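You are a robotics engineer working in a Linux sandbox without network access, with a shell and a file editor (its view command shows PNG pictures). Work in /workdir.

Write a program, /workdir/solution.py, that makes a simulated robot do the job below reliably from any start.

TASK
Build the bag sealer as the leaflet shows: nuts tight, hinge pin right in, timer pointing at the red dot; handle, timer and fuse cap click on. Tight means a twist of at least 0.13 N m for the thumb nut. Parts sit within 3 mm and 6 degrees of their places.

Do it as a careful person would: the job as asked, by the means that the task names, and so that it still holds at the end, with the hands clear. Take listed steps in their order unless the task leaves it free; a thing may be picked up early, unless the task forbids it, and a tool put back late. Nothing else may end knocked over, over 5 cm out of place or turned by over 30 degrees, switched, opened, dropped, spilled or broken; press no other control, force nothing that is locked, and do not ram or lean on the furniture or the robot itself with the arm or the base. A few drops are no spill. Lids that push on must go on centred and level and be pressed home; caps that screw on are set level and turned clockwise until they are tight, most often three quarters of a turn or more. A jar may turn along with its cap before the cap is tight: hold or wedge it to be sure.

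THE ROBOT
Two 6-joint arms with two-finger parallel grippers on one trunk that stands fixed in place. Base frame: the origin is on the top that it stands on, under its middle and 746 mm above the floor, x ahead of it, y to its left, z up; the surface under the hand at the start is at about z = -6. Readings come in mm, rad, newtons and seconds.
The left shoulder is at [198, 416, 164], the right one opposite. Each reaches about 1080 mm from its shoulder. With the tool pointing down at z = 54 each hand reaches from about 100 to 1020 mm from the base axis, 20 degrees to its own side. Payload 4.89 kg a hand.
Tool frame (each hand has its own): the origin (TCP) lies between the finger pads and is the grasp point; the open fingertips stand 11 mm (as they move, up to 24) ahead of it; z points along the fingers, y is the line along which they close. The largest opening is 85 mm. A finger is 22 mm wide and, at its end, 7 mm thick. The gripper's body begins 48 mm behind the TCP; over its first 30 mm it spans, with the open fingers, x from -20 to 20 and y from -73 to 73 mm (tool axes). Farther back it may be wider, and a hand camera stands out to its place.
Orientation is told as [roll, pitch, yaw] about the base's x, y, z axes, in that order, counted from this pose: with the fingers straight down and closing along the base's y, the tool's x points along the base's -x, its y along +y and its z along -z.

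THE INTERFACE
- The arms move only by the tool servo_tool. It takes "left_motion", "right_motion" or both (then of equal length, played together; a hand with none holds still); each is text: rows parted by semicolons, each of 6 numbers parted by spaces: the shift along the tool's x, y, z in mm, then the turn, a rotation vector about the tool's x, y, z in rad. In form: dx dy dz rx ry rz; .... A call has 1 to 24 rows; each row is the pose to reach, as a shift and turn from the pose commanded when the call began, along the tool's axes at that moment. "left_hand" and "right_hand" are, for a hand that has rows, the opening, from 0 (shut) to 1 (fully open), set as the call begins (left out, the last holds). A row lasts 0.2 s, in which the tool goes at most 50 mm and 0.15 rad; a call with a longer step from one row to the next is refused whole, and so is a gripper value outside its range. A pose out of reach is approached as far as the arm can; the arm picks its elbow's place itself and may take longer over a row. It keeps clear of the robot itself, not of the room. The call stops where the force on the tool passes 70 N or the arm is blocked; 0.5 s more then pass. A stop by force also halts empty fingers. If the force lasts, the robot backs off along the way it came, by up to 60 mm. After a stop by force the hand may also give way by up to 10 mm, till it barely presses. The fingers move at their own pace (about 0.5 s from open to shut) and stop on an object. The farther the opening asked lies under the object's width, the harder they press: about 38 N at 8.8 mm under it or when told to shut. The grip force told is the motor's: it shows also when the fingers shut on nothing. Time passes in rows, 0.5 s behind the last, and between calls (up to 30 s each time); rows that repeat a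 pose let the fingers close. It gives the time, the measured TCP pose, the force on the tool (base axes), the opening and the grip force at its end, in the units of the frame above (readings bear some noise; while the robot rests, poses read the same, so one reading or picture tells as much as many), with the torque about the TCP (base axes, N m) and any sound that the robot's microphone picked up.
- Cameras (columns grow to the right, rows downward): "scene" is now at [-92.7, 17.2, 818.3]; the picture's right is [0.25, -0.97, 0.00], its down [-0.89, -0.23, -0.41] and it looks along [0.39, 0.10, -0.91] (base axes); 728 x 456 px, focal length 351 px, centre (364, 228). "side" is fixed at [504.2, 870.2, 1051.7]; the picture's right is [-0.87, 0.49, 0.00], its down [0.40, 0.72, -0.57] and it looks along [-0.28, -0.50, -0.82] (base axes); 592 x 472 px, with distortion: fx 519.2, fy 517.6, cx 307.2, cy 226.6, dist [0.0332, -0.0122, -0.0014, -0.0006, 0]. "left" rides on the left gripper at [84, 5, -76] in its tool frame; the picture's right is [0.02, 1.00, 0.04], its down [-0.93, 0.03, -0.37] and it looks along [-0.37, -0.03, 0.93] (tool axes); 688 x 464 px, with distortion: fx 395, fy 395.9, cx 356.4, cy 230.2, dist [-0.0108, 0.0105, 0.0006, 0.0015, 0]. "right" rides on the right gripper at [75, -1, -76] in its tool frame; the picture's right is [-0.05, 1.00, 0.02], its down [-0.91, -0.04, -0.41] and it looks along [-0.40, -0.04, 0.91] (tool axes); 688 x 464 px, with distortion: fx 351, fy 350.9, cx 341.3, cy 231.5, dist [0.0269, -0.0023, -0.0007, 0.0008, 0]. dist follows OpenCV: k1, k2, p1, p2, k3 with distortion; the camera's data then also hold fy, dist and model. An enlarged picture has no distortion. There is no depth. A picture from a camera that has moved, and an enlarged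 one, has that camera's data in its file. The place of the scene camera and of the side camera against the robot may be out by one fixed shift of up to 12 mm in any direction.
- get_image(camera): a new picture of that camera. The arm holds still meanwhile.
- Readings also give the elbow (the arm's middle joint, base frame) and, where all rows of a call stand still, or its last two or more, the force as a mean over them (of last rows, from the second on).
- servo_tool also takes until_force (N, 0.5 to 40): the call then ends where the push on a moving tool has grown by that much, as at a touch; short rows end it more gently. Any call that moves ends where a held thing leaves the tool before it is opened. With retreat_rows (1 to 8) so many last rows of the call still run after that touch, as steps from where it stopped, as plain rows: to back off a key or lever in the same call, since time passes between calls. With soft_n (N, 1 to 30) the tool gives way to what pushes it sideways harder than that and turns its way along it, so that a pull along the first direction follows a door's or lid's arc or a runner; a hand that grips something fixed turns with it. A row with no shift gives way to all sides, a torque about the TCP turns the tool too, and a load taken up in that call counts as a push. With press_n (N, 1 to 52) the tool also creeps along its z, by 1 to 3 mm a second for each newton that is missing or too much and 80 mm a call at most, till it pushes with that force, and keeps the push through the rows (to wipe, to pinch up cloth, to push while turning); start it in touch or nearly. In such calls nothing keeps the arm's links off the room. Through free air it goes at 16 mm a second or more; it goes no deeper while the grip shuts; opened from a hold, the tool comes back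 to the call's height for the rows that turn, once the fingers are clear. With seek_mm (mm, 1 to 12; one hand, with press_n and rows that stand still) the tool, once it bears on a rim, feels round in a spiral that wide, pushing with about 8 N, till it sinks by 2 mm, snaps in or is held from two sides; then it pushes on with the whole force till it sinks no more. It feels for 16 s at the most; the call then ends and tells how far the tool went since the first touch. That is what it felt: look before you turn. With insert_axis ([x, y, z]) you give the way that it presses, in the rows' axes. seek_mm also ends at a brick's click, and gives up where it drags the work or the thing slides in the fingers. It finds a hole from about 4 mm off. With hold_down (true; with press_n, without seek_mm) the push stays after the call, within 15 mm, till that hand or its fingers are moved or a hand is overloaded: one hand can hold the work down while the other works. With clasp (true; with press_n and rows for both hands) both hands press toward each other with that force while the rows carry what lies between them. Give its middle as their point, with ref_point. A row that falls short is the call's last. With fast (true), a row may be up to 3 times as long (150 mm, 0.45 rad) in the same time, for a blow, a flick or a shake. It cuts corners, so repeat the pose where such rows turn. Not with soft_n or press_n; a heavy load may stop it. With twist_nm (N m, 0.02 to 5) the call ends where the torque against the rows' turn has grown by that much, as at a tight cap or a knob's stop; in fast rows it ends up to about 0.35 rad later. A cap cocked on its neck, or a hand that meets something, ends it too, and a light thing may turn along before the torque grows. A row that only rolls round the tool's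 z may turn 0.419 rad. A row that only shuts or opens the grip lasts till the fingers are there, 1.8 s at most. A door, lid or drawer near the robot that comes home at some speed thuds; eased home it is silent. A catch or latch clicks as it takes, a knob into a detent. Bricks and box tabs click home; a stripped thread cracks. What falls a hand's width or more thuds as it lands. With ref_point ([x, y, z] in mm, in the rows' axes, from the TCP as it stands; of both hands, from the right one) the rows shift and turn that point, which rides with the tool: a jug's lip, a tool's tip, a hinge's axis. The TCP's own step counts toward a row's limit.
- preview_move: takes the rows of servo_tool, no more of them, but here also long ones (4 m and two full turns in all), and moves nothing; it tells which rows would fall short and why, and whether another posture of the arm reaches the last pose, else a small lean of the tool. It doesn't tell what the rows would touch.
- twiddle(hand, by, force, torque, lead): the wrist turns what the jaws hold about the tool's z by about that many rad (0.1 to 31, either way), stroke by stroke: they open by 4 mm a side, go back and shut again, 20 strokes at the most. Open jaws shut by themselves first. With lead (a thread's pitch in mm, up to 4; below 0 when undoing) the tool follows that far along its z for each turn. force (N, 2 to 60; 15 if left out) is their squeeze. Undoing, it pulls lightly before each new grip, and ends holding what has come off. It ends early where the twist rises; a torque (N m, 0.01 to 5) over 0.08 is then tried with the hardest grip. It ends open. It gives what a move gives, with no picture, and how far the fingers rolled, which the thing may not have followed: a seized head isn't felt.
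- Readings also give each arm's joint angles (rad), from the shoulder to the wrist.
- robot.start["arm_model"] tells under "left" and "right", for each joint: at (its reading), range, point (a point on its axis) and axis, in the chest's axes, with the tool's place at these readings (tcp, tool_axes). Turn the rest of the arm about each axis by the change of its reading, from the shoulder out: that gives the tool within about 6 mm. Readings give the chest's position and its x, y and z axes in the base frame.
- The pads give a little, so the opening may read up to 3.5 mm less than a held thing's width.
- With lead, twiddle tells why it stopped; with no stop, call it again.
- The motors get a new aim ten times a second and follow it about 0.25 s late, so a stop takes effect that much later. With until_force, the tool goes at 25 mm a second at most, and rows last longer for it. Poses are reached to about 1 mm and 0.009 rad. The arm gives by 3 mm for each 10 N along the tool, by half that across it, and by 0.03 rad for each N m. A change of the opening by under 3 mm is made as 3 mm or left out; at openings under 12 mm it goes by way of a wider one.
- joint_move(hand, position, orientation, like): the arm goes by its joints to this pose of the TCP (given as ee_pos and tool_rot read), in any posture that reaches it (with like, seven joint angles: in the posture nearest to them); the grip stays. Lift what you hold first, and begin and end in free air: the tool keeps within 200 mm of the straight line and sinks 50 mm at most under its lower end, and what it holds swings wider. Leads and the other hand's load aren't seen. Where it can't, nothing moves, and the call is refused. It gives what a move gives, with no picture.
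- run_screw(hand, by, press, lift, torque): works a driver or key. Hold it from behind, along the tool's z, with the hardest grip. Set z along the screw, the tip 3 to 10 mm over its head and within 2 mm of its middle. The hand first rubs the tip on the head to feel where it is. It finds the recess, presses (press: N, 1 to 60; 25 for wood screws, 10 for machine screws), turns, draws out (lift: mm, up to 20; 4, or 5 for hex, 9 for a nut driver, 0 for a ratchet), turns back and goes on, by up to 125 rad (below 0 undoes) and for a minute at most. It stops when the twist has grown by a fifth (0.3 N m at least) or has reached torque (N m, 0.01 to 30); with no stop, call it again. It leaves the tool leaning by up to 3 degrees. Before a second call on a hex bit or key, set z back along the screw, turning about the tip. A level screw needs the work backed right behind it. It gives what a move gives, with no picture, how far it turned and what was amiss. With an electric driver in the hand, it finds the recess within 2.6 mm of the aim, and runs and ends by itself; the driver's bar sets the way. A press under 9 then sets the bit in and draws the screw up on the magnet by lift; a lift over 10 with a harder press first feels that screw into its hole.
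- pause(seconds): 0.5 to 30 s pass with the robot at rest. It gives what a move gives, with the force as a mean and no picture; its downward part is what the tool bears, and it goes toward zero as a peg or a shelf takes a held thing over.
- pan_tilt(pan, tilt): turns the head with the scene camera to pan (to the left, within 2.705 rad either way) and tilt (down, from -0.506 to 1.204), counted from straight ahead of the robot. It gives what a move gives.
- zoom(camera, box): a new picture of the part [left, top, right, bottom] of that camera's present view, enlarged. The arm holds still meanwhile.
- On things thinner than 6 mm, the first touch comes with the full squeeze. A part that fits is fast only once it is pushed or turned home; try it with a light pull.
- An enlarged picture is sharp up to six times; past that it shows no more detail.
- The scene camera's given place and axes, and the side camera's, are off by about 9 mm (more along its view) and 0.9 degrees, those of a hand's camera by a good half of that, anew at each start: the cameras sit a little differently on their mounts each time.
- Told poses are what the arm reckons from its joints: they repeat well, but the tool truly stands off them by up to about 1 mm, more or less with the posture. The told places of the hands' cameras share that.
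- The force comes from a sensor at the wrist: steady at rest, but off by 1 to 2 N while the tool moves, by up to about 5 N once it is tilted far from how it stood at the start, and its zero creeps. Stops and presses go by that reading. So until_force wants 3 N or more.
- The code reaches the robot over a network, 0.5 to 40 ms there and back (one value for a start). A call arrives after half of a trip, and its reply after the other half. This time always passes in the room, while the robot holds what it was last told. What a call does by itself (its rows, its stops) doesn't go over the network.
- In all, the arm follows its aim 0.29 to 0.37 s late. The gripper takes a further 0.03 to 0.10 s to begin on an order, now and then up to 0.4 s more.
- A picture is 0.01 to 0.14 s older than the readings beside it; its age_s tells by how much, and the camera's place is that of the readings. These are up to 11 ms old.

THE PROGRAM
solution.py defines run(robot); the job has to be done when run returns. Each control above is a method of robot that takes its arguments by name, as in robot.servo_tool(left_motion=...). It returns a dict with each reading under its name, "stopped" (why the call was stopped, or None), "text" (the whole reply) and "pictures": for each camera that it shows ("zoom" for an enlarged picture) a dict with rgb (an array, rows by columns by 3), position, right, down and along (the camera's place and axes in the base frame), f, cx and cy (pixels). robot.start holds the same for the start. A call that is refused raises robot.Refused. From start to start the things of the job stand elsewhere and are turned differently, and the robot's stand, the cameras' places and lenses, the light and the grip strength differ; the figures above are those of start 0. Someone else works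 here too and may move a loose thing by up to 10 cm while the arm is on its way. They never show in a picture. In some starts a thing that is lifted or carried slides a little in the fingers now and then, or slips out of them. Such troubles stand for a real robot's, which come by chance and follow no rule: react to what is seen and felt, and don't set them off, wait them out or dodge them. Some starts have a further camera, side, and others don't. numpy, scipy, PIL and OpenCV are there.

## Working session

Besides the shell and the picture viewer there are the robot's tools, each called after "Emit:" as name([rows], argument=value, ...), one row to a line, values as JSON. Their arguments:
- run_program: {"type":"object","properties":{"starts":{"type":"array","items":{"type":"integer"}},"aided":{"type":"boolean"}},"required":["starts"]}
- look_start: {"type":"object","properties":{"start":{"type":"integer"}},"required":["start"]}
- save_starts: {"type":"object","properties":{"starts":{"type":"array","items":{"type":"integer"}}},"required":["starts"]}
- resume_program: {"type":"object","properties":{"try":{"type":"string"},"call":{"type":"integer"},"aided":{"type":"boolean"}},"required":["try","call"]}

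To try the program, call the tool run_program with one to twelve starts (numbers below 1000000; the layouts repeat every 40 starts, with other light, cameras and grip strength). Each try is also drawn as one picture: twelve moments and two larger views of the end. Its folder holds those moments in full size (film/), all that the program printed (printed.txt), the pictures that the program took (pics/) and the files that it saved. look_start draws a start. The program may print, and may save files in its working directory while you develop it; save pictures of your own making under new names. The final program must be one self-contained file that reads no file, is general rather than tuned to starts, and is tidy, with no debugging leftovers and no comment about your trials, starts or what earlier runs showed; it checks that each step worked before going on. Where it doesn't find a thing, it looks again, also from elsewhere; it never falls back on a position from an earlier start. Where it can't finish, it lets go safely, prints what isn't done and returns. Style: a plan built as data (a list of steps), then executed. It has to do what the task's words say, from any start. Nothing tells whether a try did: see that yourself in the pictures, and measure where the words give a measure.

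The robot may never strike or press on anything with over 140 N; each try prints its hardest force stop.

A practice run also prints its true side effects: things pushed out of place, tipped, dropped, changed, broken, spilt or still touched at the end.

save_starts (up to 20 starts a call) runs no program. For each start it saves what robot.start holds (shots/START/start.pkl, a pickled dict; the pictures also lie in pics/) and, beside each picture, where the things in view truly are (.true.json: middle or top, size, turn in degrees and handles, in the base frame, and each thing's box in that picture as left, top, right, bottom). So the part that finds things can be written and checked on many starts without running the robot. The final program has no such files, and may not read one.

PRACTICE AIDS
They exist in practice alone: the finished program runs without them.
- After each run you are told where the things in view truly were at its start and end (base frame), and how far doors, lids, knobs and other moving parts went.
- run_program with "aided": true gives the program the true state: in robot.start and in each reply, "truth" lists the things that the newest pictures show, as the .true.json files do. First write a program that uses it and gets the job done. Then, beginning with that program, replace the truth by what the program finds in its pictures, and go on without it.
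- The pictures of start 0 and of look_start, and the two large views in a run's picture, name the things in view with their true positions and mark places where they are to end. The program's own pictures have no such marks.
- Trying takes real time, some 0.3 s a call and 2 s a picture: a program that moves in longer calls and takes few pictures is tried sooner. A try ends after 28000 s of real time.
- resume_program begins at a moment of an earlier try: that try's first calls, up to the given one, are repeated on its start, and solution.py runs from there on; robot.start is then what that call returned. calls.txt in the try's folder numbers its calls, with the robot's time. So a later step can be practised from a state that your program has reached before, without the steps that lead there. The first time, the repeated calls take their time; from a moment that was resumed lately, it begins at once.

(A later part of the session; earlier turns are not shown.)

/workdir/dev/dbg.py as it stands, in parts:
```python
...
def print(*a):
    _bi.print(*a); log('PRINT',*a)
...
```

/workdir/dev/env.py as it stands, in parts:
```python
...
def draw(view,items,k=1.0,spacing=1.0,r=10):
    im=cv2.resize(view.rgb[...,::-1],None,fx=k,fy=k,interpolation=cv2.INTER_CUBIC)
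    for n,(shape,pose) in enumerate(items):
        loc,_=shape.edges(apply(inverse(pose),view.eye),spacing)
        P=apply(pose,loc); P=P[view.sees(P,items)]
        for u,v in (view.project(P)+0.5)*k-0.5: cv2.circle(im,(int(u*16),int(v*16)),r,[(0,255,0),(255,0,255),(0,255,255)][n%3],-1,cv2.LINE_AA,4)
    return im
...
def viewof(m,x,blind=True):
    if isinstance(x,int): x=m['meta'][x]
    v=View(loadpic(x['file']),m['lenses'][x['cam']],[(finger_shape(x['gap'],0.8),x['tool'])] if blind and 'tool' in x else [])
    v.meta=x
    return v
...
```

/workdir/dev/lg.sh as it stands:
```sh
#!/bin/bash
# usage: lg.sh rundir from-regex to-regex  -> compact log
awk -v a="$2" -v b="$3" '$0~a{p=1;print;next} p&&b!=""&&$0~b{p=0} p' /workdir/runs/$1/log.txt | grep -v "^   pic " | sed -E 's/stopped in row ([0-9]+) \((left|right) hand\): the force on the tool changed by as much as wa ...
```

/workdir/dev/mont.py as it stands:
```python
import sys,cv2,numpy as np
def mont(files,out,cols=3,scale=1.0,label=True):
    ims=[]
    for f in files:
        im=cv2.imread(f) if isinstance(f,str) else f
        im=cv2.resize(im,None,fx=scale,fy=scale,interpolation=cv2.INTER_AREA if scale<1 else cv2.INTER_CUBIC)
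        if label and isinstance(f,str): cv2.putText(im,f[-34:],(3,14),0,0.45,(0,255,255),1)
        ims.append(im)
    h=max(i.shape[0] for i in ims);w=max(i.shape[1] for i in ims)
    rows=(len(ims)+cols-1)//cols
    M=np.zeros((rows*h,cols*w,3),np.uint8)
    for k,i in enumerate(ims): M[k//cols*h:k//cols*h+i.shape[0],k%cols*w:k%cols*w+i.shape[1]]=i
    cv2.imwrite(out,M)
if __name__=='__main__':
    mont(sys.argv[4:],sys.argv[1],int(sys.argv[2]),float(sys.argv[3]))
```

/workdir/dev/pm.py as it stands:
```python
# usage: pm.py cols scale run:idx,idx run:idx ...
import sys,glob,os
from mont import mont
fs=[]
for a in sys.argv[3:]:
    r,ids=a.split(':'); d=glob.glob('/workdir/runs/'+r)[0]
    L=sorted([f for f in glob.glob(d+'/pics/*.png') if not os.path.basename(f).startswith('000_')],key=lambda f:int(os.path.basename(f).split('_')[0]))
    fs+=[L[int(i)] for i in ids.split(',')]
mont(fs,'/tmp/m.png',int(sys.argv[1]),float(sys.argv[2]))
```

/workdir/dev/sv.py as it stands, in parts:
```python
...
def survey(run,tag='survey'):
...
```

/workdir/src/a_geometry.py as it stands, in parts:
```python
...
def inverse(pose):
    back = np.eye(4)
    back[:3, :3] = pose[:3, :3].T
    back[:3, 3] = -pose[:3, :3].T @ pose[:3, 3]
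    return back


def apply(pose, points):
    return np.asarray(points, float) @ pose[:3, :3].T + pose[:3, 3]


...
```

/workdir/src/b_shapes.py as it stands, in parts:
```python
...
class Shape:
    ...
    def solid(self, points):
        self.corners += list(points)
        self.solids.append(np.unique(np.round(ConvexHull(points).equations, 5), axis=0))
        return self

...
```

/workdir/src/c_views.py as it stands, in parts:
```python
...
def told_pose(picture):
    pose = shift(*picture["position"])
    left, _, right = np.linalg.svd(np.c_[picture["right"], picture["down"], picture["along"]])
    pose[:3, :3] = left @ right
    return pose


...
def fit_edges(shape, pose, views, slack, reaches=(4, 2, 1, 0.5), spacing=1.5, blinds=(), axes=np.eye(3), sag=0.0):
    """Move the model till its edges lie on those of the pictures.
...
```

View /tmp/m.png

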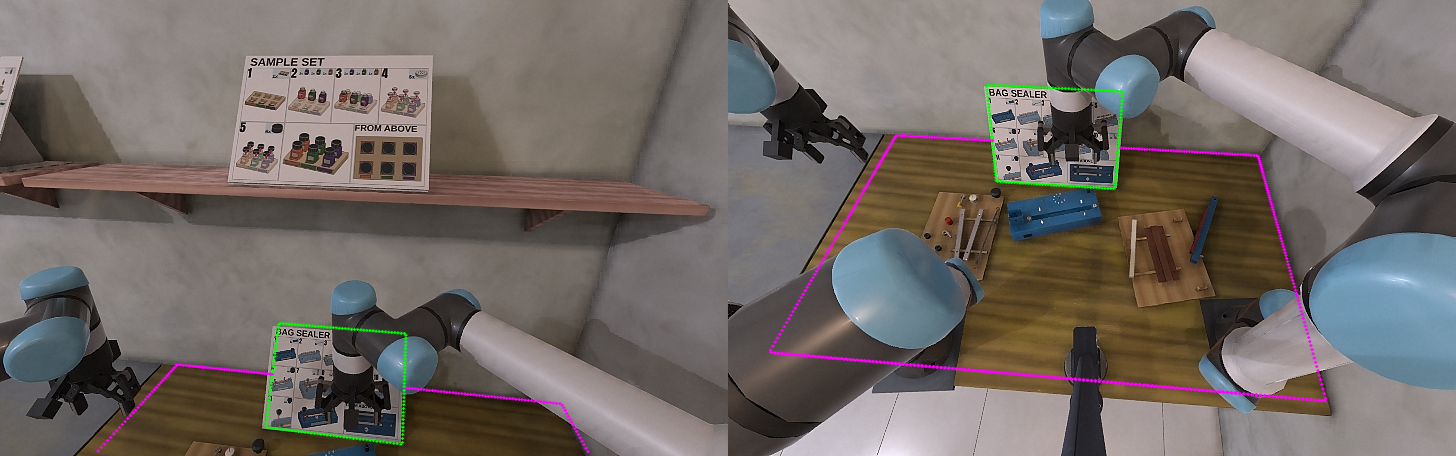

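```bash
cd /workdir/dev; cat > t35.py <<'E'
exec(open('/workdir/dev/sv.py').read())
LEAFLET.solid(LEAFLET_STAND.corners+np.array([30,0,0])); ims=[]
for run in ('013_start11','013_start3','013_start7','013_start145'):
    m,b,V=survey(run,'none'); rig=b.rig; C=[]
    for x in m['meta']:
        if x['cam'] in HANDS and not x['file'].endswith('zoom.png') or x['cam'] in HANDS and json.load(open(x['file'][:-4]+'.json'))['f']<480:
            j=json.load(open(x['file'][:-4]+'.json')); P=told_pose(j); l=apply(inverse(P),apply(rig.leaflet,[(170,-210,263),(170,210,263),(85,-210,134),(85,210,134),(170,0,263),(0,210,0),(0,-210,0)]))
            n=((np.abs(l[:,:2]/np.maximum(l[:,2:],1)*j['f'])<(330,220)).all(1)).sum(); C.append((n,x))
    C.sort(key=lambda c:-c[0]); W=[viewof(m,x) for n,x in C[:8]]
    f=fit_edges(LEAFLET,rig.leaflet,W,(20,20,20,0.01,0.1,0.1),(25,18,12,8,5,3,2),6,axes=rig.leaflet[:3,:3])
    print(run,[c[0] for c in C[:8]],f.score,f.count,apply(inverse(rig.leaflet)@f.pose,[(0,-210,5),(0,210,5),(170,210,263),(170,-210,263)]).round().tolist())
    ims.append(np.hstack([draw(w,[(LEAFLET,rig.leaflet)],0.6,10,14) for w in W[:3]]))
cv2.imwrite('/tmp/m.png',np.vstack(ims))
E
python3 t35.py
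```

```text
013_start11 [np.int64(2), np.int64(2), np.int64(2), np.int64(2), np.int64(2), np.int64(2), np.int64(2), np.int64(2)] 0.46100133621270817 610 [[-6.0, -218.0, 15.0], [-19.0, 202.0, 17.0], [145.0, 206.0, 278.0], [159.0, -214.0, 276.0]]
013_start3 [np.int64(2), np.int64(2), np.int64(2), np.int64(1), np.int64(1), np.int64(1), np.int64(1), np.int64(1)] 0.7283060073078182 508 [[8.0, -213.0, 8.0], [1.0, 207.0, 8.0], [177.0, 210.0, 262.0], [185.0, -209.0, 262.0]]
013_start7 [np.int64(2), np.int64(1), np.int64(1), np.int64(1), np.int64(1), np.int64(1), np.int64(0), np.int64(0)] 0.7909159082354452 249 [[4.0, -217.0, 12.0], [-18.0, 202.0, 10.0], [141.0, 211.0, 275.0], [163.0, -208.0, 276.0]]
013_start145 [np.int64(3), np.int64(2), np.int64(2), np.int64(2), np.int64(2), np.int64(2), np.int64(2), np.int64(1)] 0.6571190065429352 596 [[-18.0, -219.0, 1.0], [-17.0, 201.0, 2.0], [138.0, 200.0, 270.0], [137.0, -220.0, 269.0]]
```

View /tmp/m.png

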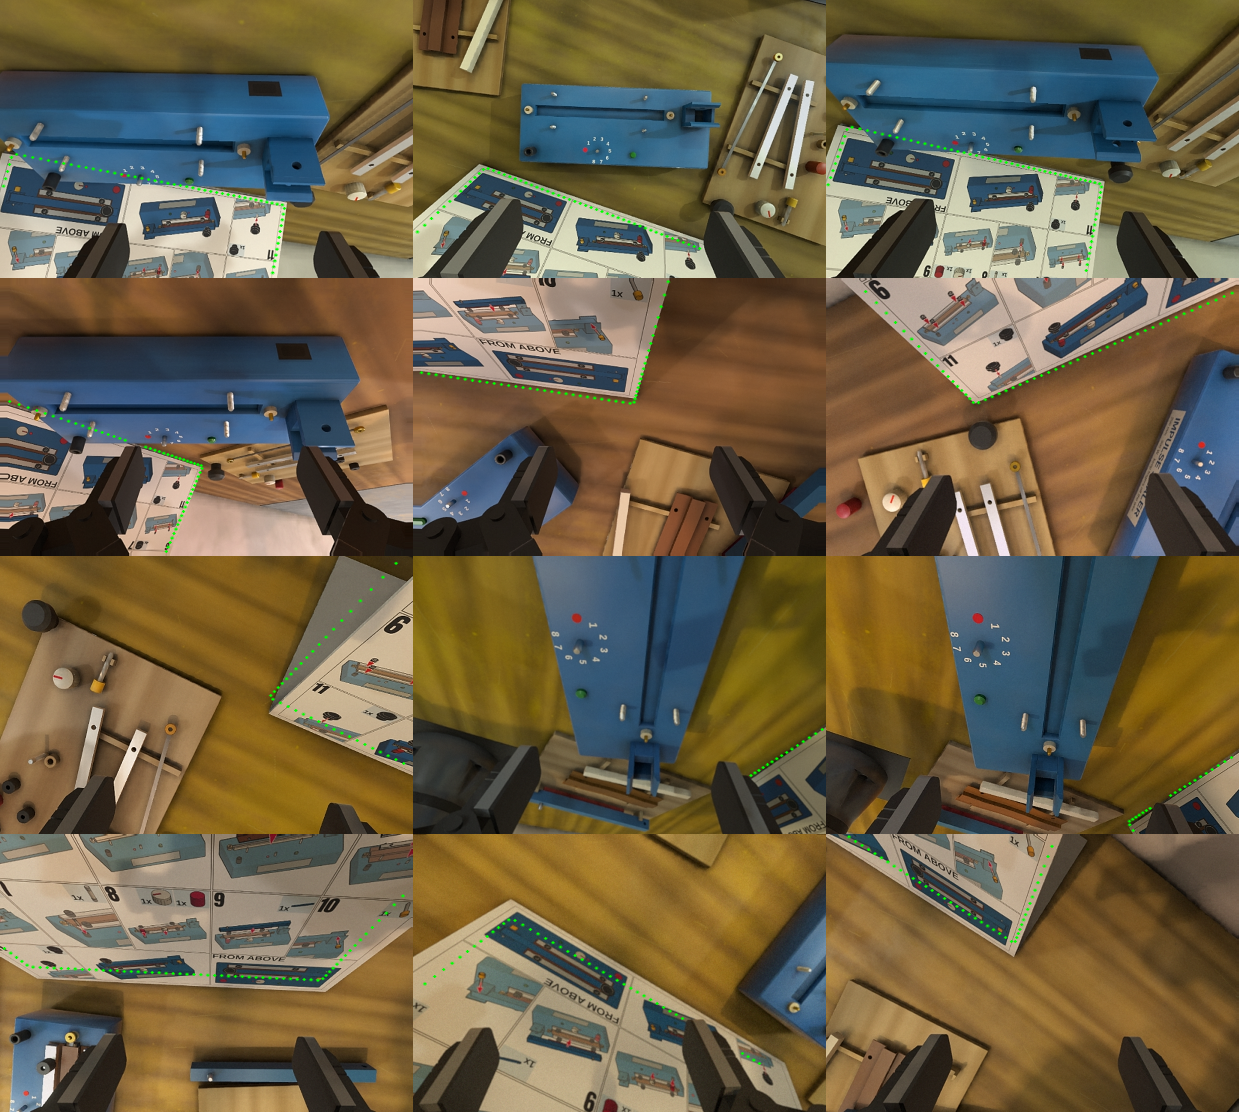

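```bash
cd /workdir/dev; grep -n -B7 -A12 "TW None -2.621" ../runs/013_start6/log.txt | grep -v "  pic " | sed -E 's/ T=\[[^]]*\]//; s/servo //' | cut -c1-420; grep -A3 "fell short" ../runs/013_start6/log.txt | cut -c1-100 | tail -3; echo; W=190 ./lg.sh 013_start11 "^======= 1 " "^======= 2" | head -34; W=190 ./lg.sh 013_start145 "^======= 1 " "^======= 2" | grep -E "choice|pick fit|until|PRINT|hand=0"; grep "EXAMINED heating" ../runs/013_*/log.txt
```

```text
1023-  body left 0.569 130 [ 0.03 -0.42  0.2   0.    0.   -0.01]
1024-  part 0.736 0.643 504 [ 0.76  0.08  1.12 -0.   -0.   -0.  ] 0.0
1025-  misfit [-0.63 -0.71  4.86] [-0.  0. -0.]
1026-   #700 t=1459.7 r n=23 p=[555.5,-511.0,276.7] r=[0.002,-0.003,-3.027] F=[0.3,-0.7,0.1] gap=85.0/0.1 
1027-   #701 t=1464.0 hand=27.0 l n=17 p=[445.9,-89.5,108.9] r=[0.004,0.002,0.784] F=[0.2,0.0,0.8] gap=27.3/0.0 
1028-   #702 t=1465.4 l n=3 p=[445.5,-89.5,83.6] r=[0.004,0.002,0.784] F=[-0.1,0.4,0.8] gap=27.3/0.1 
1029-   #703 t=1496.1 twidd hand=left by=10.4 force=20 torque=0.2 lead=0.8 l n=1 p=[445.6,-88.6,82.2] r=[0.005,0.003,2.953] F=[0.4,0.3,0.6] gap=26.1/0.1 fingers rolled: 10.402 | strokes: 4
1030:TW None -2.621
1031-   #704 t=1497.8 l n=17 p=[445.4,-89.9,82.4] r=[-0.002,0.002,2.51] F=[-0.2,0.9,0.4] gap=26.1/0.0 left hand out of reach, approached as far as the arm can: row 4 (row 4: joint 6 at its end (1 is at the shoulder); short by 1.0 mm and 0.105 rad)
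1032-   #705 t=1498.8 l n=13 p=[444.3,-90.7,82.3] r=[-0.002,0.002,2.511] F=[-0.1,0.3,0.1] gap=26.1/0.1 left hand out of reach, approached as far as the arm can: row 1 (row 1: joint 6 at its end (1 is at the shoulder); short by 1.0 mm and 0.14 rad)
1033-   #706 t=1499.8 l n=13 p=[443.1,-91.4,82.5] r=[-0.009,-0.003,2.503] F=[0.2,0.4,0.9] gap=26.1/0.2 left hand out of reach, approached as far as the arm can: row 1 (row 1: joint 6 at its end (1 is at the shoulder); short by 2.0 mm and 0.14 rad)
1034-   #707 t=1500.9 l n=13 p=[442.8,-92.6,83.1] r=[-0.009,-0.003,2.503] F=[-0.2,0.5,0.4] gap=26.1/0.0 left hand out of reach, approached as far as the arm can: row 1 (row 1: joint 6 at its end (1 is at the shoulder); short by 2.0 mm and 0.14 rad)
1035-   #708 t=1501.9 l n=13 p=[442.3,-93.0,83.0] r=[-0.016,0.005,2.494] F=[2.1,2.9,-0.1] gap=26.5/1.4 left hand out of reach, approached as far as the arm can: row 1 (row 1: joint 6 at its end (1 is at the shoulder); short by 2.0 mm and 0.14 rad)
1036-   #709 t=1502.9 l n=13 p=[442.1,-93.1,83.0] r=[-0.018,0.007,2.494] F=[3.1,3.3,0.0] gap=26.9/1.8 left hand out of reach, approached as far as the arm can: row 1 (row 1: joint 6 at its end (1 is at the shoulder); short by 2.0 mm and 0.14 rad)
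1037-   #710 t=1504.0 l n=13 p=[441.7,-93.5,82.8] r=[-0.03,0.004,2.494] F=[6.2,6.0,-0.3] gap=27.3/3.7 left hand out of reach, approached as far as the arm can: row 1 (row 1: joint 6 at its end (1 is at the shoulder); short by 2.0 mm and 0.14 rad)
1038-   #711 t=1505.0 l n=13 p=[441.8,-93.6,82.7] r=[-0.033,0.003,2.494] F=[7.3,8.9,0.8] gap=27.7/4.7 left hand out of reach, approached as far as the arm can: row 1 (row 1: joint 6 at its end (1 is at the shoulder); short by 2.0 mm and 0.14 rad)
1039-PRINT thumb nut: the left arm fell short of its way
1042-  body left 0.827 76 [-0.61  0.84  0.03  0.    0.    0.01]
   #715 t=1514.8 servo l n=12 p=[412.1,268.2,294.7] r=[-0.01,-0.012,-0.042] F=[0.3,0.1,0.5] T=[-0.03
   #716 t=1519.7 servo r n=20 p=[555.4,-510.5,276.9] r=[-0.002,0.0,-0.449] F=[1.2,0.2,0.8] T=[-0.03,
   #717 t=1524.0 servo hand=85.0 r n=17 p=[476.3,-73.7,159.9] r=[0.0,0.349,0.002] F=[0.7,-1.1,0.3] T

======= 1 heating strip t 400.8 call 221 real 1326
misfit [300.92 -83.22 -42.54 175.89 105.6  -43.26] [-0.12  0.18 67.02]
misfit [300.92 -83.22 -42.54 175.89 105.6  -43.26] [-0.12  0.18 67.02]
choice heating strip 3.512 left 14 (array([ 0. ,  0. , -1.7]), array([ 0.,  0., -1.]))
#222 t=410.3 hand=60.0 l n=20 p=[397.2,346.8,121.9] r=[-0.497,-0.005,-0.211] F=[-0.5,0.8,1.1] gap=60.0/0.0 
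#225 t=412.9 l n=5 p=[371.2,293.3,91.7] r=[0.002,-0.005,-0.206] F=[1.3,-0.6,-0.1] gap=60.0/0.0 
pick fit 0.681 0.662 1402 [ 0.04  1.27  0.76 -0.02 -0.07 -0.02] z 16.756 sag 0.0
#228 t=415.6 hand=14.0 l n=2 p=[371.0,295.2,47.0] r=[0.0,-0.005,-0.207] F=[0.8,0.0,0.3] gap=14.5/0.0 
#229 t=416.8 l n=2 p=[371.0,295.2,47.0] r=[0.0,-0.005,-0.207] F=[0.9,0.2,0.2] gap=14.5/0.0 
#230 t=418.0 l n=2 p=[371.0,295.1,46.8] r=[0.0,-0.005,-0.207] F=[0.5,0.4,-0.4] gap=14.5/0.1 
#231 t=419.5 until_force=4.5 l n=3 p=[371.0,294.9,37.2] r=[0.0,-0.003,-0.207] F=[0.1,-0.1,0.8] gap=14.5/0.1 
#232 t=421.1 hand=0.0 l n=3 p=[371.2,294.9,39.2] r=[0.0,-0.003,-0.207] F=[-1.2,-0.3,6.2] gap=0.0/33.5 
#233 t=423.2 hand=13.0 l n=3 p=[371.2,294.9,39.3] r=[0.0,-0.003,-0.207] F=[0.7,-0.2,-0.3] gap=12.8/0.0 
#234 t=424.7 l n=3 p=[370.8,294.9,72.7] r=[0.0,-0.005,-0.207] F=[0.8,0.0,-0.3] gap=12.8/0.1 
PRINT heating strip: the fingers closed to 0.0 mm, not to 5.2
choice heating strip 10.56 left 14 (array([14. ,  0. , -1.7]), array([ 0.,  0., -1.]))
#235 t=427.4 hand=60.0 l n=8 p=[383.7,351.6,121.9] r=[-0.498,-0.01,-0.206] F=[-0.1,0.0,0.2] gap=60.0/0.1 
#239 t=430.1 l n=5 p=[357.2,298.2,91.5] r=[0.003,-0.005,-0.21] F=[0.8,0.9,-0.2] gap=60.0/0.0 
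pick fit 0.692 0.675 1772 [ 0.21 -0.61 -0.59 -0.03 -0.13 -0.16] z 16.17 sag 0.0
#243 t=433.6 hand=14.0 l n=2 p=[357.9,297.0,45.2] r=[0.002,-0.007,-0.211] F=[0.7,-0.8,0.2] gap=14.5/0.1 
#244 t=434.8 l n=2 p=[357.9,297.0,45.2] r=[0.002,-0.007,-0.211] F=[0.9,-0.8,-0.1] gap=14.5/0.1 
#245 t=436.1 l n=2 p=[357.9,297.0,46.5] r=[0.002,-0.007,-0.211] F=[1.0,-0.4,0.3] gap=14.5/0.1 
#246 t=437.3 l n=2 p=[357.8,297.0,46.2] r=[0.002,-0.007,-0.211] F=[0.4,-0.6,-0.5] gap=14.5/0.1 
#247 t=438.8 until_force=4.5 l n=3 p=[357.6,296.8,36.6] r=[0.002,-0.005,-0.211] F=[0.7,-0.4,0.3] gap=14.5/0.1 
#248 t=440.4 hand=0.0 l n=3 p=[357.7,296.8,36.7] r=[0.002,-0.005,-0.211] F=[0.7,-0.3,0.4] gap=4.9/40.7 
#249 t=442.7 until_force=9 l n=4 p=[357.8,296.9,72.3] r=[0.002,-0.005,-0.211] F=[0.8,0.3,-0.8] gap=4.9/40.6 
#250 t=447.1 l n=17 p=[425.6,75.6,124.8] r=[0.0,0.003,-1.377] F=[0.6,-0.3,0.2] gap=4.9/40.3 
#251 t=448.5 hand=85.0 r n=2 p=[295.2,23.3,213.8] r=[0.002,-0.55,0.394] F=[1.4,-1.9,0.7] gap=85.3/0.0 
body right 0.741 3104 [-0.05 -0.43 -0.21 -0.06 -0.02  0.16]
body left 0.803 1048 [-0.07 -0.39  0.19  0.    0.   -0.  ]
part 0.725 0.717 1839 [ 0.49  0.38  0.34 -0.11  0.62  0.17] 0.0
#258 t=453.8 l n=4 p=[424.7,74.9,89.9] r=[-0.002,-0.005,-1.377] F=[0.6,-0.3,0.0] gap=4.9/40.8 
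body right 0.772 3187 [-0.04  0.02 -0.2  -0.04 -0.02  0.15]
body left 0.834 864 [-0.08  0.48  0.21  0.    0.   -0.01]
choice heating strip 2.961 left 14 (array([ 0. ,  0. , -1.7]), array([ 0.,  0., -1.]))
pick fit 0.614 0.515 1258 [ 1.   -0.4   0.83 -0.   -0.08 -0.02] z 16.457 sag 0.0
#207 t=379.1 until_force=4.5 l n=3 p=[395.5,299.8,29.9] r=[-0.002,0.002,-0.04] F=[0.7,-0.8,-0.2] gap=14.4/0.2 
#208 t=380.8 hand=0.0 l n=3 p=[395.4,299.8,31.6] r=[-0.002,0.0,-0.04] F=[-0.3,-0.5,4.5] gap=0.0/39.0 
PRINT heating strip: the fingers closed to 0.0 mm, not to 5.2
choice heating strip 9.403 left 14 (array([14. ,  0. , -1.7]), array([ 0.,  0., -1.]))
pick fit 0.64 0.593 1163 [-0.83 -0.15  0.41 -0.   -0.01 -0.01] z 16.87 sag 0.0
#221 t=398.5 until_force=4.5 l n=3 p=[408.2,298.7,30.4] r=[0.002,0.003,-0.038] F=[0.6,-0.7,-0.4] gap=14.0/0.1 
#222 t=400.2 hand=0.0 l n=3 p=[408.6,298.8,31.5] r=[0.002,0.003,-0.038] F=[-1.7,-0.9,5.6] gap=0.0/38.3 
PRINT heating strip: the fingers closed to 0.0 mm, not to 5.2
choice heating strip 10.13 left 14 (array([-14. ,   0. ,  -1.7]), array([ 0.,  0., -1.]))
pick fit 0.606 0.585 1338 [ 1.69 -0.26 -1.15  0.    0.01  0.01] z 15.716 sag 0.0
#236 t=423.5 until_force=4.5 l n=3 p=[382.4,299.4,28.5] r=[0.002,-0.002,-0.037] F=[0.5,-0.3,0.4] gap=14.0/0.0 
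#237 t=425.3 hand=0.0 l n=3 p=[382.3,299.4,28.4] r=[0.002,-0.002,-0.037] F=[1.1,0.0,0.4] gap=4.3/45.8 
#238 t=427.7 until_force=9 l n=5 p=[382.3,299.7,64.8] r=[0.002,-0.002,-0.037] F=[0.0,-0.4,0.0] gap=4.3/45.7 
#256 t=448.0 until_force=5 l n=4 p=[339.5,134.1,75.2] r=[0.0,-0.002,-0.114] F=[0.5,-0.4,0.5] gap=4.3/45.4 
#266 t=457.7 hand=0.0 l n=6 p=[274.0,141.2,99.7] r=[0.0,-0.002,-0.105] F=[0.6,-0.4,0.0] gap=0.0/39.0 
#269 t=463.1 until_force=6 l n=10 p=[274.5,140.8,74.3] r=[0.0,-0.002,-0.105] F=[-0.1,0.1,1.3] gap=0.0/38.9 STOP10
#274 t=470.1 hand=0.0 l n=6 p=[429.9,125.3,99.4] r=[0.0,-0.002,-0.105] F=[0.7,-0.8,0.1] gap=0.0/39.8 
#277 t=475.7 until_force=6 l n=10 p=[429.8,124.7,74.7] r=[0.0,-0.002,-0.105] F=[1.0,-0.5,0.9] gap=0.0/38.8 STOP10
../runs/013_start11/log.txt:EXAMINED heating strip -> heating strip 0.678 0.642 1597 aside 0.612 low 15.89 up [-0.  0.  1.] sag 0.0
../runs/013_start130/log.txt:EXAMINED heating strip -> heating strip 0.747 0.678 1626 aside 0.365 low 17.066 up [ 0. -0.  1.] sag 0.0
../runs/013_start145/log.txt:EXAMINED heating strip -> heating strip 0.618 0.562 1379 aside 1.499 low 15.717 up [-0.  0.  1.] sag 0.0
../runs/013_start24/log.txt:EXAMINED heating strip -> heating strip 0.663 0.657 1541 aside 1.389 low 16.089 up [0. 0. 1.] sag 0.0
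../runs/013_start28/log.txt:EXAMINED heating strip -> heating strip 0.674 0.66 1551 aside 1.08 low 15.636 up [0. 0. 1.] sag 0.0
../runs/013_start3/log.txt:EXAMINED heating strip -> heating strip 0.707 0.54 1568 aside 0.159 low 16.408 up [-0.  0.  1.] sag 0.0
../runs/013_start5/log.txt:EXAMINED heating strip -> heating strip 0.645 0.573 1600 aside 1.525 low 17.219 up [-0.  0.  1.] sag 0.0
../runs/013_start6/log.txt:EXAMINED heating strip -> heating strip 0.69 0.666 1465 aside 1.726 low 15.999 up [-0.  0.  1.] sag 0.0
../runs/013_start7/log.txt:EXAMINED heating strip -> heating strip 0.713 0.707 1540 aside 0.696 low 16.231 up [ 0. -0.  1.] sag 0.0
```

```bash
cd /workdir/dev; W=210 ./lg.sh 013_start11 "^======= 9 " "^======= 10" | grep -v "^misfit\|^body\|rivals" | head -32; echo; W=210 ./lg.sh 013_start28 "^======= 9 " "^======= 11" | grep -v "^misfit\|^body\|rivals" | grep -v " n=2 p=" | awk 'NR<16 || /======= 10/{p=1} NR==16{p=0} p' | head -75
```

```text
======= 9 ceramic fuse t 1495.4 call 671 real 3757
choice ceramic fuse 2.817 left 15 (array([ 0.,  0., 18.]), array([ 0.,  0., -1.]))
#672 t=1504.5 hand=60.0 l n=20 p=[387.5,468.4,132.8] r=[-0.504,-0.002,0.064] F=[-0.1,0.9,0.4] gap=60.3/0.1 
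#674 t=1506.7 l n=5 p=[376.2,407.0,103.5] r=[0.004,-0.002,0.063] F=[0.4,0.5,-0.3] gap=60.3/0.1 
pick fit 0.863 0.832 214 [-0.12  0.22  0.09  0.    0.   -0.  ] z 8.33 sag 0.0
#676 t=1508.7 hand=15.0 l n=1 p=[375.8,406.2,63.6] r=[0.004,-0.004,0.063] F=[0.4,-0.1,-0.4] gap=15.1/0.1 
#677 t=1509.9 l n=2 p=[375.8,406.1,63.6] r=[0.004,-0.004,0.063] F=[0.0,0.0,-0.3] gap=15.1/0.1 
#678 t=1511.2 l n=2 p=[375.6,407.2,63.6] r=[0.002,-0.004,0.063] F=[0.0,-0.2,-0.4] gap=15.1/0.1 
#679 t=1512.8 until_force=4.5 l n=4 p=[376.1,407.5,48.2] r=[0.002,-0.002,0.063] F=[0.6,0.7,-0.7] gap=15.1/0.1 
#680 t=1514.4 hand=0.0 l n=3 p=[376.1,407.5,48.2] r=[0.002,-0.002,0.063] F=[0.3,0.5,-0.4] gap=5.5/42.1 
REFUSED servo_tool it has slipped out of the fingers
PRINT ceramic fuse: it has slipped out of the fingers
#681 t=1518.8 hand=85.0 l n=9 p=[362.7,445.6,261.7] r=[0.002,0.347,-0.007] F=[0.0,0.2,-0.2] gap=85.3/0.0 
#682 t=1520.6 hand=85.0 l n=5 p=[392.0,353.0,238.6] r=[0.003,0.347,-0.007] F=[0.2,0.4,-0.5] gap=85.3/0.1 
#684 t=1522.8 hand=85.0 l n=5 p=[471.2,409.9,239.1] r=[0.002,0.347,-0.007] F=[0.2,-0.3,-1.0] gap=85.3/0.0 
hint ceramic fuse 0.885 [375.92 406.21   6.53]
#686 t=1525.3 hand=85.0 l n=5 p=[415.2,409.0,171.2] r=[0.002,0.347,-0.007] F=[0.9,-0.4,-0.7] gap=85.3/0.0 
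#688 t=1528.2 l n=7 p=[404.4,329.9,153.9] r=[0.564,0.225,0.159] F=[1.4,-0.1,-1.3] gap=85.3/0.1 
EXAMINED ceramic fuse -> ceramic fuse 0.813 0.735 223 aside 1.586 low 8.124 up [-0. -0.  1.] sag 0.0
hint ceramic fuse 0.479 [520.9  356.17  -1.47]
hint ceramic fuse 0.455 [527.76 395.63  -1.47]
hint ceramic fuse 0.45 [389.78 420.63  -1.47]
choice ceramic fuse 2.866 left 15 (array([ 0.,  0., 18.]), array([ 0.,  0., -1.]))
#690 t=1534.0 hand=60.0 l n=8 p=[431.7,379.4,133.0] r=[0.499,0.002,0.865] F=[0.9,-0.9,-0.6] gap=60.3/0.0 
#692 t=1536.1 l n=5 p=[376.1,407.3,103.7] r=[0.0,-0.002,0.867] F=[0.5,0.1,0.0] gap=60.3/0.0 
pick fit 0.799 0.762 217 [-0.49  0.53 -0.3   0.   -0.   -0.  ] z 7.64 sag 0.0
#694 t=1538.1 hand=15.0 l n=1 p=[375.7,407.7,63.0] r=[0.002,-0.002,0.867] F=[0.1,0.4,-0.3] gap=15.7/0.0 
#695 t=1539.3 l n=2 p=[375.6,407.7,63.1] r=[0.002,-0.002,0.867] F=[0.0,0.4,0.0] gap=15.7/0.0 
#696 t=1541.0 until_force=4.5 l n=4 p=[375.6,407.6,48.4] r=[0.002,-0.002,0.867] F=[0.4,0.3,0.0] gap=15.7/0.0 
#697 t=1542.6 hand=0.0 l n=3 p=[375.6,407.6,48.4] r=[0.002,-0.002,0.867] F=[0.5,0.0,0.3] gap=6.1/41.6 
#698 t=1544.9 until_force=9 l n=4 p=[375.4,407.8,84.1] r=[0.002,-0.002,0.867] F=[-0.5,0.2,-0.7] gap=6.1/41.7 
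#699 t=1549.0 l n=16 p=[501.9,-22.1,144.8] r=[0.002,-0.002,-0.651] F=[0.3,0.6,-0.7] gap=5.5/41.9 

======= 9 ceramic fuse t 1581.0 call 647 real 3871
choice ceramic fuse 2.812 left 15 (array([ 0.,  0., 18.]), array([ 0.,  0., -1.]))
#648 t=1587.2 r n=8 p=[484.3,-148.9,277.2] r=[-0.002,-0.003,2.624] F=[0.6,0.4,0.0] gap=85.3/0.1 
#649 t=1591.6 hand=60.0 l n=17 p=[427.3,495.6,126.2] r=[-0.504,0.0,-0.389] F=[0.5,0.4,1.0] gap=60.3/0.0 
#651 t=1593.8 l n=5 p=[390.7,444.5,96.9] r=[-0.002,0.002,-0.391] F=[1.1,1.1,0.2] gap=60.3/0.1 
pick fit 0.814 0.788 217 [ 0.78 -0.65  0.8  -0.    0.    0.01] z 7.838 sag 0.0
#653 t=1595.9 hand=15.0 l n=1 p=[391.5,444.2,57.4] r=[-0.003,0.002,-0.391] F=[0.5,0.9,0.7] gap=14.8/0.0 
#655 t=1598.9 until_force=4.5 l n=4 p=[391.4,444.4,42.5] r=[-0.003,0.002,-0.391] F=[0.6,0.9,0.5] gap=14.8/0.0 
#656 t=1600.6 hand=0.0 l n=3 p=[391.4,444.4,42.4] r=[-0.003,0.002,-0.391] F=[0.4,0.7,0.4] gap=6.0/44.2 
REFUSED servo_tool it has slipped out of the fingers
PRINT ceramic fuse: it has slipped out of the fingers
#657 t=1605.1 hand=85.0 l n=8 p=[346.4,464.9,257.0] r=[0.0,0.349,-0.525] F=[1.5,0.4,-0.2] gap=85.3/0.0 
#658 t=1607.0 hand=85.0 l n=5 p=[376.5,372.8,229.1] r=[0.0,0.349,-0.525] F=[1.3,0.7,0.5] gap=85.3/0.0 
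#660 t=1609.3 hand=85.0 l n=5 p=[454.8,430.2,228.6] r=[0.0,0.349,-0.525] F=[0.9,0.1,0.1] gap=85.3/0.1 
hint ceramic fuse 0.901 [392.04 444.74  -7.12]
======= 10 fuse cap t 1679.2 call 714 real 4035
choice fuse cap 16.42 left 28 (array([0.6, 0. , 4.5]), array([ 0.71,  0.  , -0.71]))
#715 t=1690.8 hand=60.0 l n=24 p=[317.3,424.7,97.1] r=[-0.496,0.791,-0.29] F=[1.2,-0.4,1.0] gap=60.8/0.1 
#716 t=1692.3 hand=60.0 l n=3 p=[316.5,424.5,69.3] r=[-0.494,0.789,-0.29] F=[1.2,-0.5,1.2] gap=60.8/0.0 
#718 t=1694.5 l n=5 p=[269.6,379.6,58.0] r=[0.003,0.785,-0.29] F=[1.8,-0.2,0.1] gap=60.8/0.1 
pick fit 0.81 0.776 272 [ 0.11 -0.04 -0.25  0.01 -0.    0.29] z 9.364 sag 0.0
#720 t=1696.0 hand=28.0 l n=1 p=[247.1,386.5,34.7] r=[0.0,0.786,-0.29] F=[1.5,-0.1,0.4] gap=27.6/0.1 
#722 t=1699.5 until_force=4.5 l n=6 p=[232.1,391.2,18.8] r=[0.002,0.786,-0.29] F=[1.9,-0.7,0.2] gap=27.6/0.1 
#723 t=1701.2 hand=10.36 l n=3 p=[232.1,391.2,18.6] r=[0.002,0.786,-0.29] F=[2.2,-0.5,0.3] gap=18.8/36.4 
#724 t=1703.5 until_force=9 l n=4 p=[232.3,391.1,55.0] r=[0.002,0.786,-0.29] F=[1.9,-0.2,-0.1] gap=18.8/36.5 
#725 t=1709.5 l n=24 p=[302.1,140.0,152.3] r=[-0.562,-0.279,-1.634] F=[1.0,0.5,0.3] gap=18.8/36.4 
#726 t=1713.0 l n=13 p=[284.4,-10.2,126.8] r=[-0.005,-0.787,-2.511] F=[1.6,0.4,1.0] gap=18.8/36.1 
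#727 t=1715.2 hand=85.0 r n=5 p=[380.3,-128.9,363.6] r=[-0.002,-0.298,2.349] F=[1.0,0.2,-0.1] gap=85.3/0.0 
part 0.819 0.777 176 [-0.86  0.79 -0.   -0.27  0.13  0.16] 0.0
#732 t=1718.3 l n=3 p=[284.2,-9.6,107.1] r=[-0.005,-0.787,-2.511] F=[1.2,0.2,0.7] gap=18.8/36.0 
part 0.8 0.733 204 [ 0.11 -0.42  0.38  0.01  0.    0.01] 0.0
#747 t=1735.0 until_force=5 l n=15 p=[285.6,-9.0,98.8] r=[-0.005,-0.787,-2.511] F=[1.1,-0.2,1.9] gap=18.8/36.1 STOP7
STUCK fuse cap 19.336
#748 t=1737.5 l n=8 p=[285.7,-9.3,98.8] r=[-0.003,-0.787,-2.511] F=[2.1,-0.3,4.2] gap=18.8/36.4 
#749 t=1738.8 until_force=5 l n=10 p=[285.8,-9.3,98.8] r=[-0.005,-0.787,-2.511] F=[1.1,-0.1,2.0] gap=18.8/36.1 STOP3
PRINT fuse cap: it bears 19 mm short of its seat
part 0.794 0.737 168 [ 0.2   0.02 -0.41  0.01  0.    0.01] 0.0
#757 t=1746.2 l n=3 p=[284.3,-8.8,107.8] r=[-0.005,-0.787,-2.511] F=[0.9,0.1,1.4] gap=18.8/37.3 
part 0.789 0.741 200 [-0.19  0.17  0.05  0.01  0.    0.01] 0.0
#765 t=1753.8 until_force=5 l n=15 p=[285.5,-8.9,98.9] r=[-0.005,-0.787,-2.511] F=[1.0,-0.2,1.7] gap=18.8/36.5 STOP7
STUCK fuse cap 19.67
#766 t=1756.3 l n=8 p=[285.6,-8.8,98.9] r=[-0.003,-0.789,-2.512] F=[2.0,-0.8,4.0] gap=18.8/36.0 
#767 t=1757.6 until_force=5 l n=10 p=[285.7,-8.8,98.9] r=[-0.005,-0.787,-2.512] F=[1.3,-0.1,1.6] gap=18.8/36.8 STOP3
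PRINT fuse cap: it bears 20 mm short of its seat
#769 t=1764.7 l n=24 p=[553.3,456.0,203.9] r=[-0.279,-0.061,-0.302] F=[0.4,0.5,0.2] gap=18.8/36.7 
#770 t=1768.2 l n=13 p=[435.6,756.1,279.4] r=[0.007,-0.002,1.0] F=[0.9,0.5,0.0] gap=18.8/36.5 
#771 t=1772.7 r n=18 p=[536.9,-262.1,277.5] r=[0.002,-0.002,0.04] F=[1.1,0.6,-0.4] gap=85.3/0.1 
#772 t=1778.6 l n=24 p=[489.9,192.5,158.6] r=[-0.367,-0.389,-1.307] F=[1.1,0.9,1.2] gap=18.8/36.1 
#773 t=1781.8 l n=12 p=[284.0,-8.3,126.1] r=[-0.01,-0.784,-2.506] F=[1.5,0.4,1.0] gap=18.8/36.3 
#774 t=1787.2 hand=85.0 r n=19 p=[146.0,31.7,256.7] r=[-0.005,-0.548,-0.392] F=[1.5,1.0,0.2] gap=85.3/0.0 
part 0.774 0.686 242 [ 0.3  -0.97 -0.09 -0.16 -0.17  0.13] 0.0
#779 t=1790.4 l n=3 p=[284.5,-9.4,107.4] r=[-0.01,-0.784,-2.506] F=[1.1,0.3,1.1] gap=18.8/36.6 
part 0.702 0.565 275 [ 0.11 -0.27 -0.14 -0.02 -0.   -0.02] 0.0
#786 t=1796.7 until_force=5 l n=15 p=[285.7,-10.1,99.0] r=[-0.01,-0.786,-2.506] F=[1.0,0.0,2.3] gap=18.8/36.3 STOP7
STUCK fuse cap 19.648
#787 t=1799.2 l n=8 p=[286.5,-10.6,98.8] r=[-0.019,-0.784,-2.508] F=[1.9,0.3,3.9] gap=18.8/36.2 
#788 t=1800.5 until_force=5 l n=10 p=[286.6,-10.6,98.8] r=[-0.021,-0.784,-2.508] F=[1.1,0.1,1.9] gap=18.8/36.3 STOP3
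PRINT fuse cap: it bears 19 mm short of its seat
REFUSED servo_tool it has slipped out of the fingers
REFUSED servo_tool it has slipped out of the fingers
handing down [150.89 224.06  -7.31] [0. 0. 1.]
REFUSED servo_tool it has slipped out of the fingers
PRINT fuse cap: it has slipped out of the fingers
#790 t=1818.1 l n=23 p=[428.8,244.3,452.0] r=[0.037,0.302,-0.042] F=[1.1,0.7,0.4] gap=9.9/0.0 the left wrist leant on something, up to 70 N | hardest press of base, trunk or arm so far: 49 N | stopped in row 2 
#791 t=1819.5 r n=14 p=[589.1,-279.3,249.9] r=[0.009,0.07,0.094] F=[-3.4,0.7,-0.7] gap=85.3/0.0 the left wrist leant on something, up to 13 N | hardest press of base, trunk or arm so far: 49 N | stopped in row 
#792 t=1821.8 hand=85.0 l n=7 p=[383.4,268.6,228.3] r=[-0.002,0.347,0.002] F=[1.1,0.6,0.4] gap=85.3/0.0 the left wrist leant on something, up to 4 N | hardest press of base, trunk or arm so far: 49 N
#794 t=1824.2 hand=85.0 l n=5 p=[413.7,176.2,228.2] r=[0.0,0.346,0.002] F=[0.9,0.7,0.3] gap=85.3/0.1 hardest press of base, trunk or arm so far: 49 N
#796 t=1826.5 hand=85.0 l n=5 p=[492.1,233.8,227.8] r=[-0.002,0.347,0.002] F=[0.5,0.1,0.4] gap=85.3/0.0 hardest press of base, trunk or arm so far: 49 N
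hint fuse cap 0.989 [342.13  46.41  -7.12]
#798 t=1830.1 hand=85.0 l n=9 p=[362.9,39.8,149.3] r=[0.002,0.346,0.002] F=[1.1,1.0,0.1] gap=85.3/0.1 hardest press of base, trunk or arm so far: 49 N
#800 t=1832.9 l n=6 p=[347.5,-35.8,126.7] r=[0.548,0.182,0.147] F=[1.0,0.6,0.2] gap=85.3/0.0 hardest press of base, trunk or arm so far: 49 N
EXAMINED fuse cap -> fuse cap 0.866 0.854 266 aside 0.874 low 0.536 up [ 0. -0.  1.] sag 0.0
hint fuse cap 0.876 [345.04  60.11   8.88]
hint fuse cap 0.527 [337.27  33.13  -7.12]
choice fuse cap 6.843 left 28 (array([ 0. , -0. ,  4.5]), array([-0.26,  0.03, -0.97]))
```

```bash
cd /workdir/dev; grep -E "^ *(680|681|682)\b" ../runs/013_start11/calls.txt | cut -c1-300; grep -B9 "EXAMINED fuse cap" ../runs/013_start28/log.txt | head -10 | cut -c1-250; grep -A42 "^======= 10" ../runs/013_start28/log.txt | grep "pic "
```

```text
680 1514.4 s servo_tool
681 1516.0 s servo_tool
682 1518.8 s servo_tool
hint non-stick cover 0.7 [386.61 351.84  -7.12]
hint non-stick cover 0.69 [370.66 363.41  -7.12]
hint fuse cap 0.981 [225.9  394.18  -7.12]
   #110 t=189.4 servo hand=85.0 l n=7 p=[245.5,387.7,149.6] r=[-0.002,0.351,0.002] F=[0.9,-0.2,0.3] T=[0.06,0.11,0.02] gap=85.3/0.1 
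   pic 68 left [275, 180, 437, 289]
  rivals [('fuse', -0.0, 0.69, 180), ('fuse', -0.0, 0.65, 136), ('fuse', -0.0, 0.55, 180), ('fuse', 0.0, 0.55, 180)]
   #112 t=192.2 servo l n=5 p=[288.7,364.5,133.4] r=[0.202,0.653,0.103] F=[0.4,-0.4,0.5] T=[0.05,0.05,0.01] gap=85.3/0.0 
   pic 69 left [289, 175, 425, 267]
  rivals [('fuse', 0.0, 0.7, 315), ('fuse', 0.0, 0.69, 315), ('fuse', -0.0, 0.69, 316), ('fuse', -0.0, 0.69, 315)]
EXAMINED fuse cap -> fuse cap 0.696 0.604 315 aside 3.393 low 0.117 up [-1. -0.  0.] sag 0.0
   pic 321 left [276, 136, 411, 227]
   pic 322 left [277, 202, 419, 298]
   pic 323 right [297, 200, 412, 278]
   pic 324 right [174, 187, 382, 326]
   pic 325 left [224, 260, 483, 435]
   pic 326 left [0, 0, 408, 275]
   pic 327 right [297, 188, 412, 265]
   pic 328 right [175, 187, 382, 326]
   pic 329 left [228, 263, 486, 437]
   pic 330 left [0, 0, 466, 314]
```

```bash
cd /workdir/dev; grep -B6 "EXAMINED timer knob" ../runs/013_start6/log.txt | grep -v "#" | head -12 | cut -c1-250; grep -B6 "EXAMINED arm handle" ../runs/013_start6/log.txt | grep -v "#" | head -5 | cut -c1-250; grep -B6 "EXAMINED thumb" ../runs/013_start14/log.txt ../runs/013_start5/log.txt | grep "pic\|EXAM" | cut -c8-200;  python3 pm.py 4 0.5 013_start28:68,69,321,322,323,325,327,329
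```

```text
   pic 81 left [310, 83, 481, 198]
  rivals [('time', 1.0, 0.59, 147), ('time', -1.0, 0.55, 168), ('time', -0.0, 0.32, 156), ('time', 0.0, 0.31, 157)]
   pic 82 left [320, 100, 451, 189]
  rivals [('time', 1.0, 0.35, 303), ('time', -1.0, 0.34, 343), ('time', 0.0, 0.27, 355), ('time', 0.0, 0.27, 312)]
EXAMINED timer knob -> timer knob 0.349 0.243 303 aside 3.639 low 5.657 up [-0. -0.  1.] sag 0.0
hint timer knob 0.674 [ 163.5  -405.47    6.38]
   pic 83 right [256, 78, 426, 192]
  rivals [('time', -0.0, 0.17, 177), ('time', -0.0, 0.12, 156), ('time', -0.0, 0.1, 177), ('time', 0.0, 0.1, 176)]
EXAMINED timer knob -> timer knob 0.168 0.028 177 aside 8.027 low 19.273 up [-1.  0. -0.] sag 0.0
--
   pic 84 right [171, 0, 334, 110]
  rivals [('time', 0.2, 0.57, 178), ('time', -0.0, 0.16, 155), ('time', 0.0, 0.15, 178), ('time', -0.0, 0.13, 156)]
   pic 79 left [239, 163, 440, 299]
  rivals [('arm ', -1.0, 0.72, 373), ('arm ', 1.0, 0.67, 261), ('arm ', 0.1, 0.2, 414), ('arm ', 0.0, 0.19, 385)]
   pic 80 left [257, 187, 410, 291]
  rivals [('arm ', -1.0, 0.76, 729), ('arm ', 1.0, 0.59, 557), ('arm ', 0.1, 0.2, 809), ('arm ', 0.0, 0.19, 698)]
EXAMINED arm handle -> arm handle 0.762 0.708 729 aside 6.679 low -0.492 up [-0.  0. -1.] sag 0.0
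```

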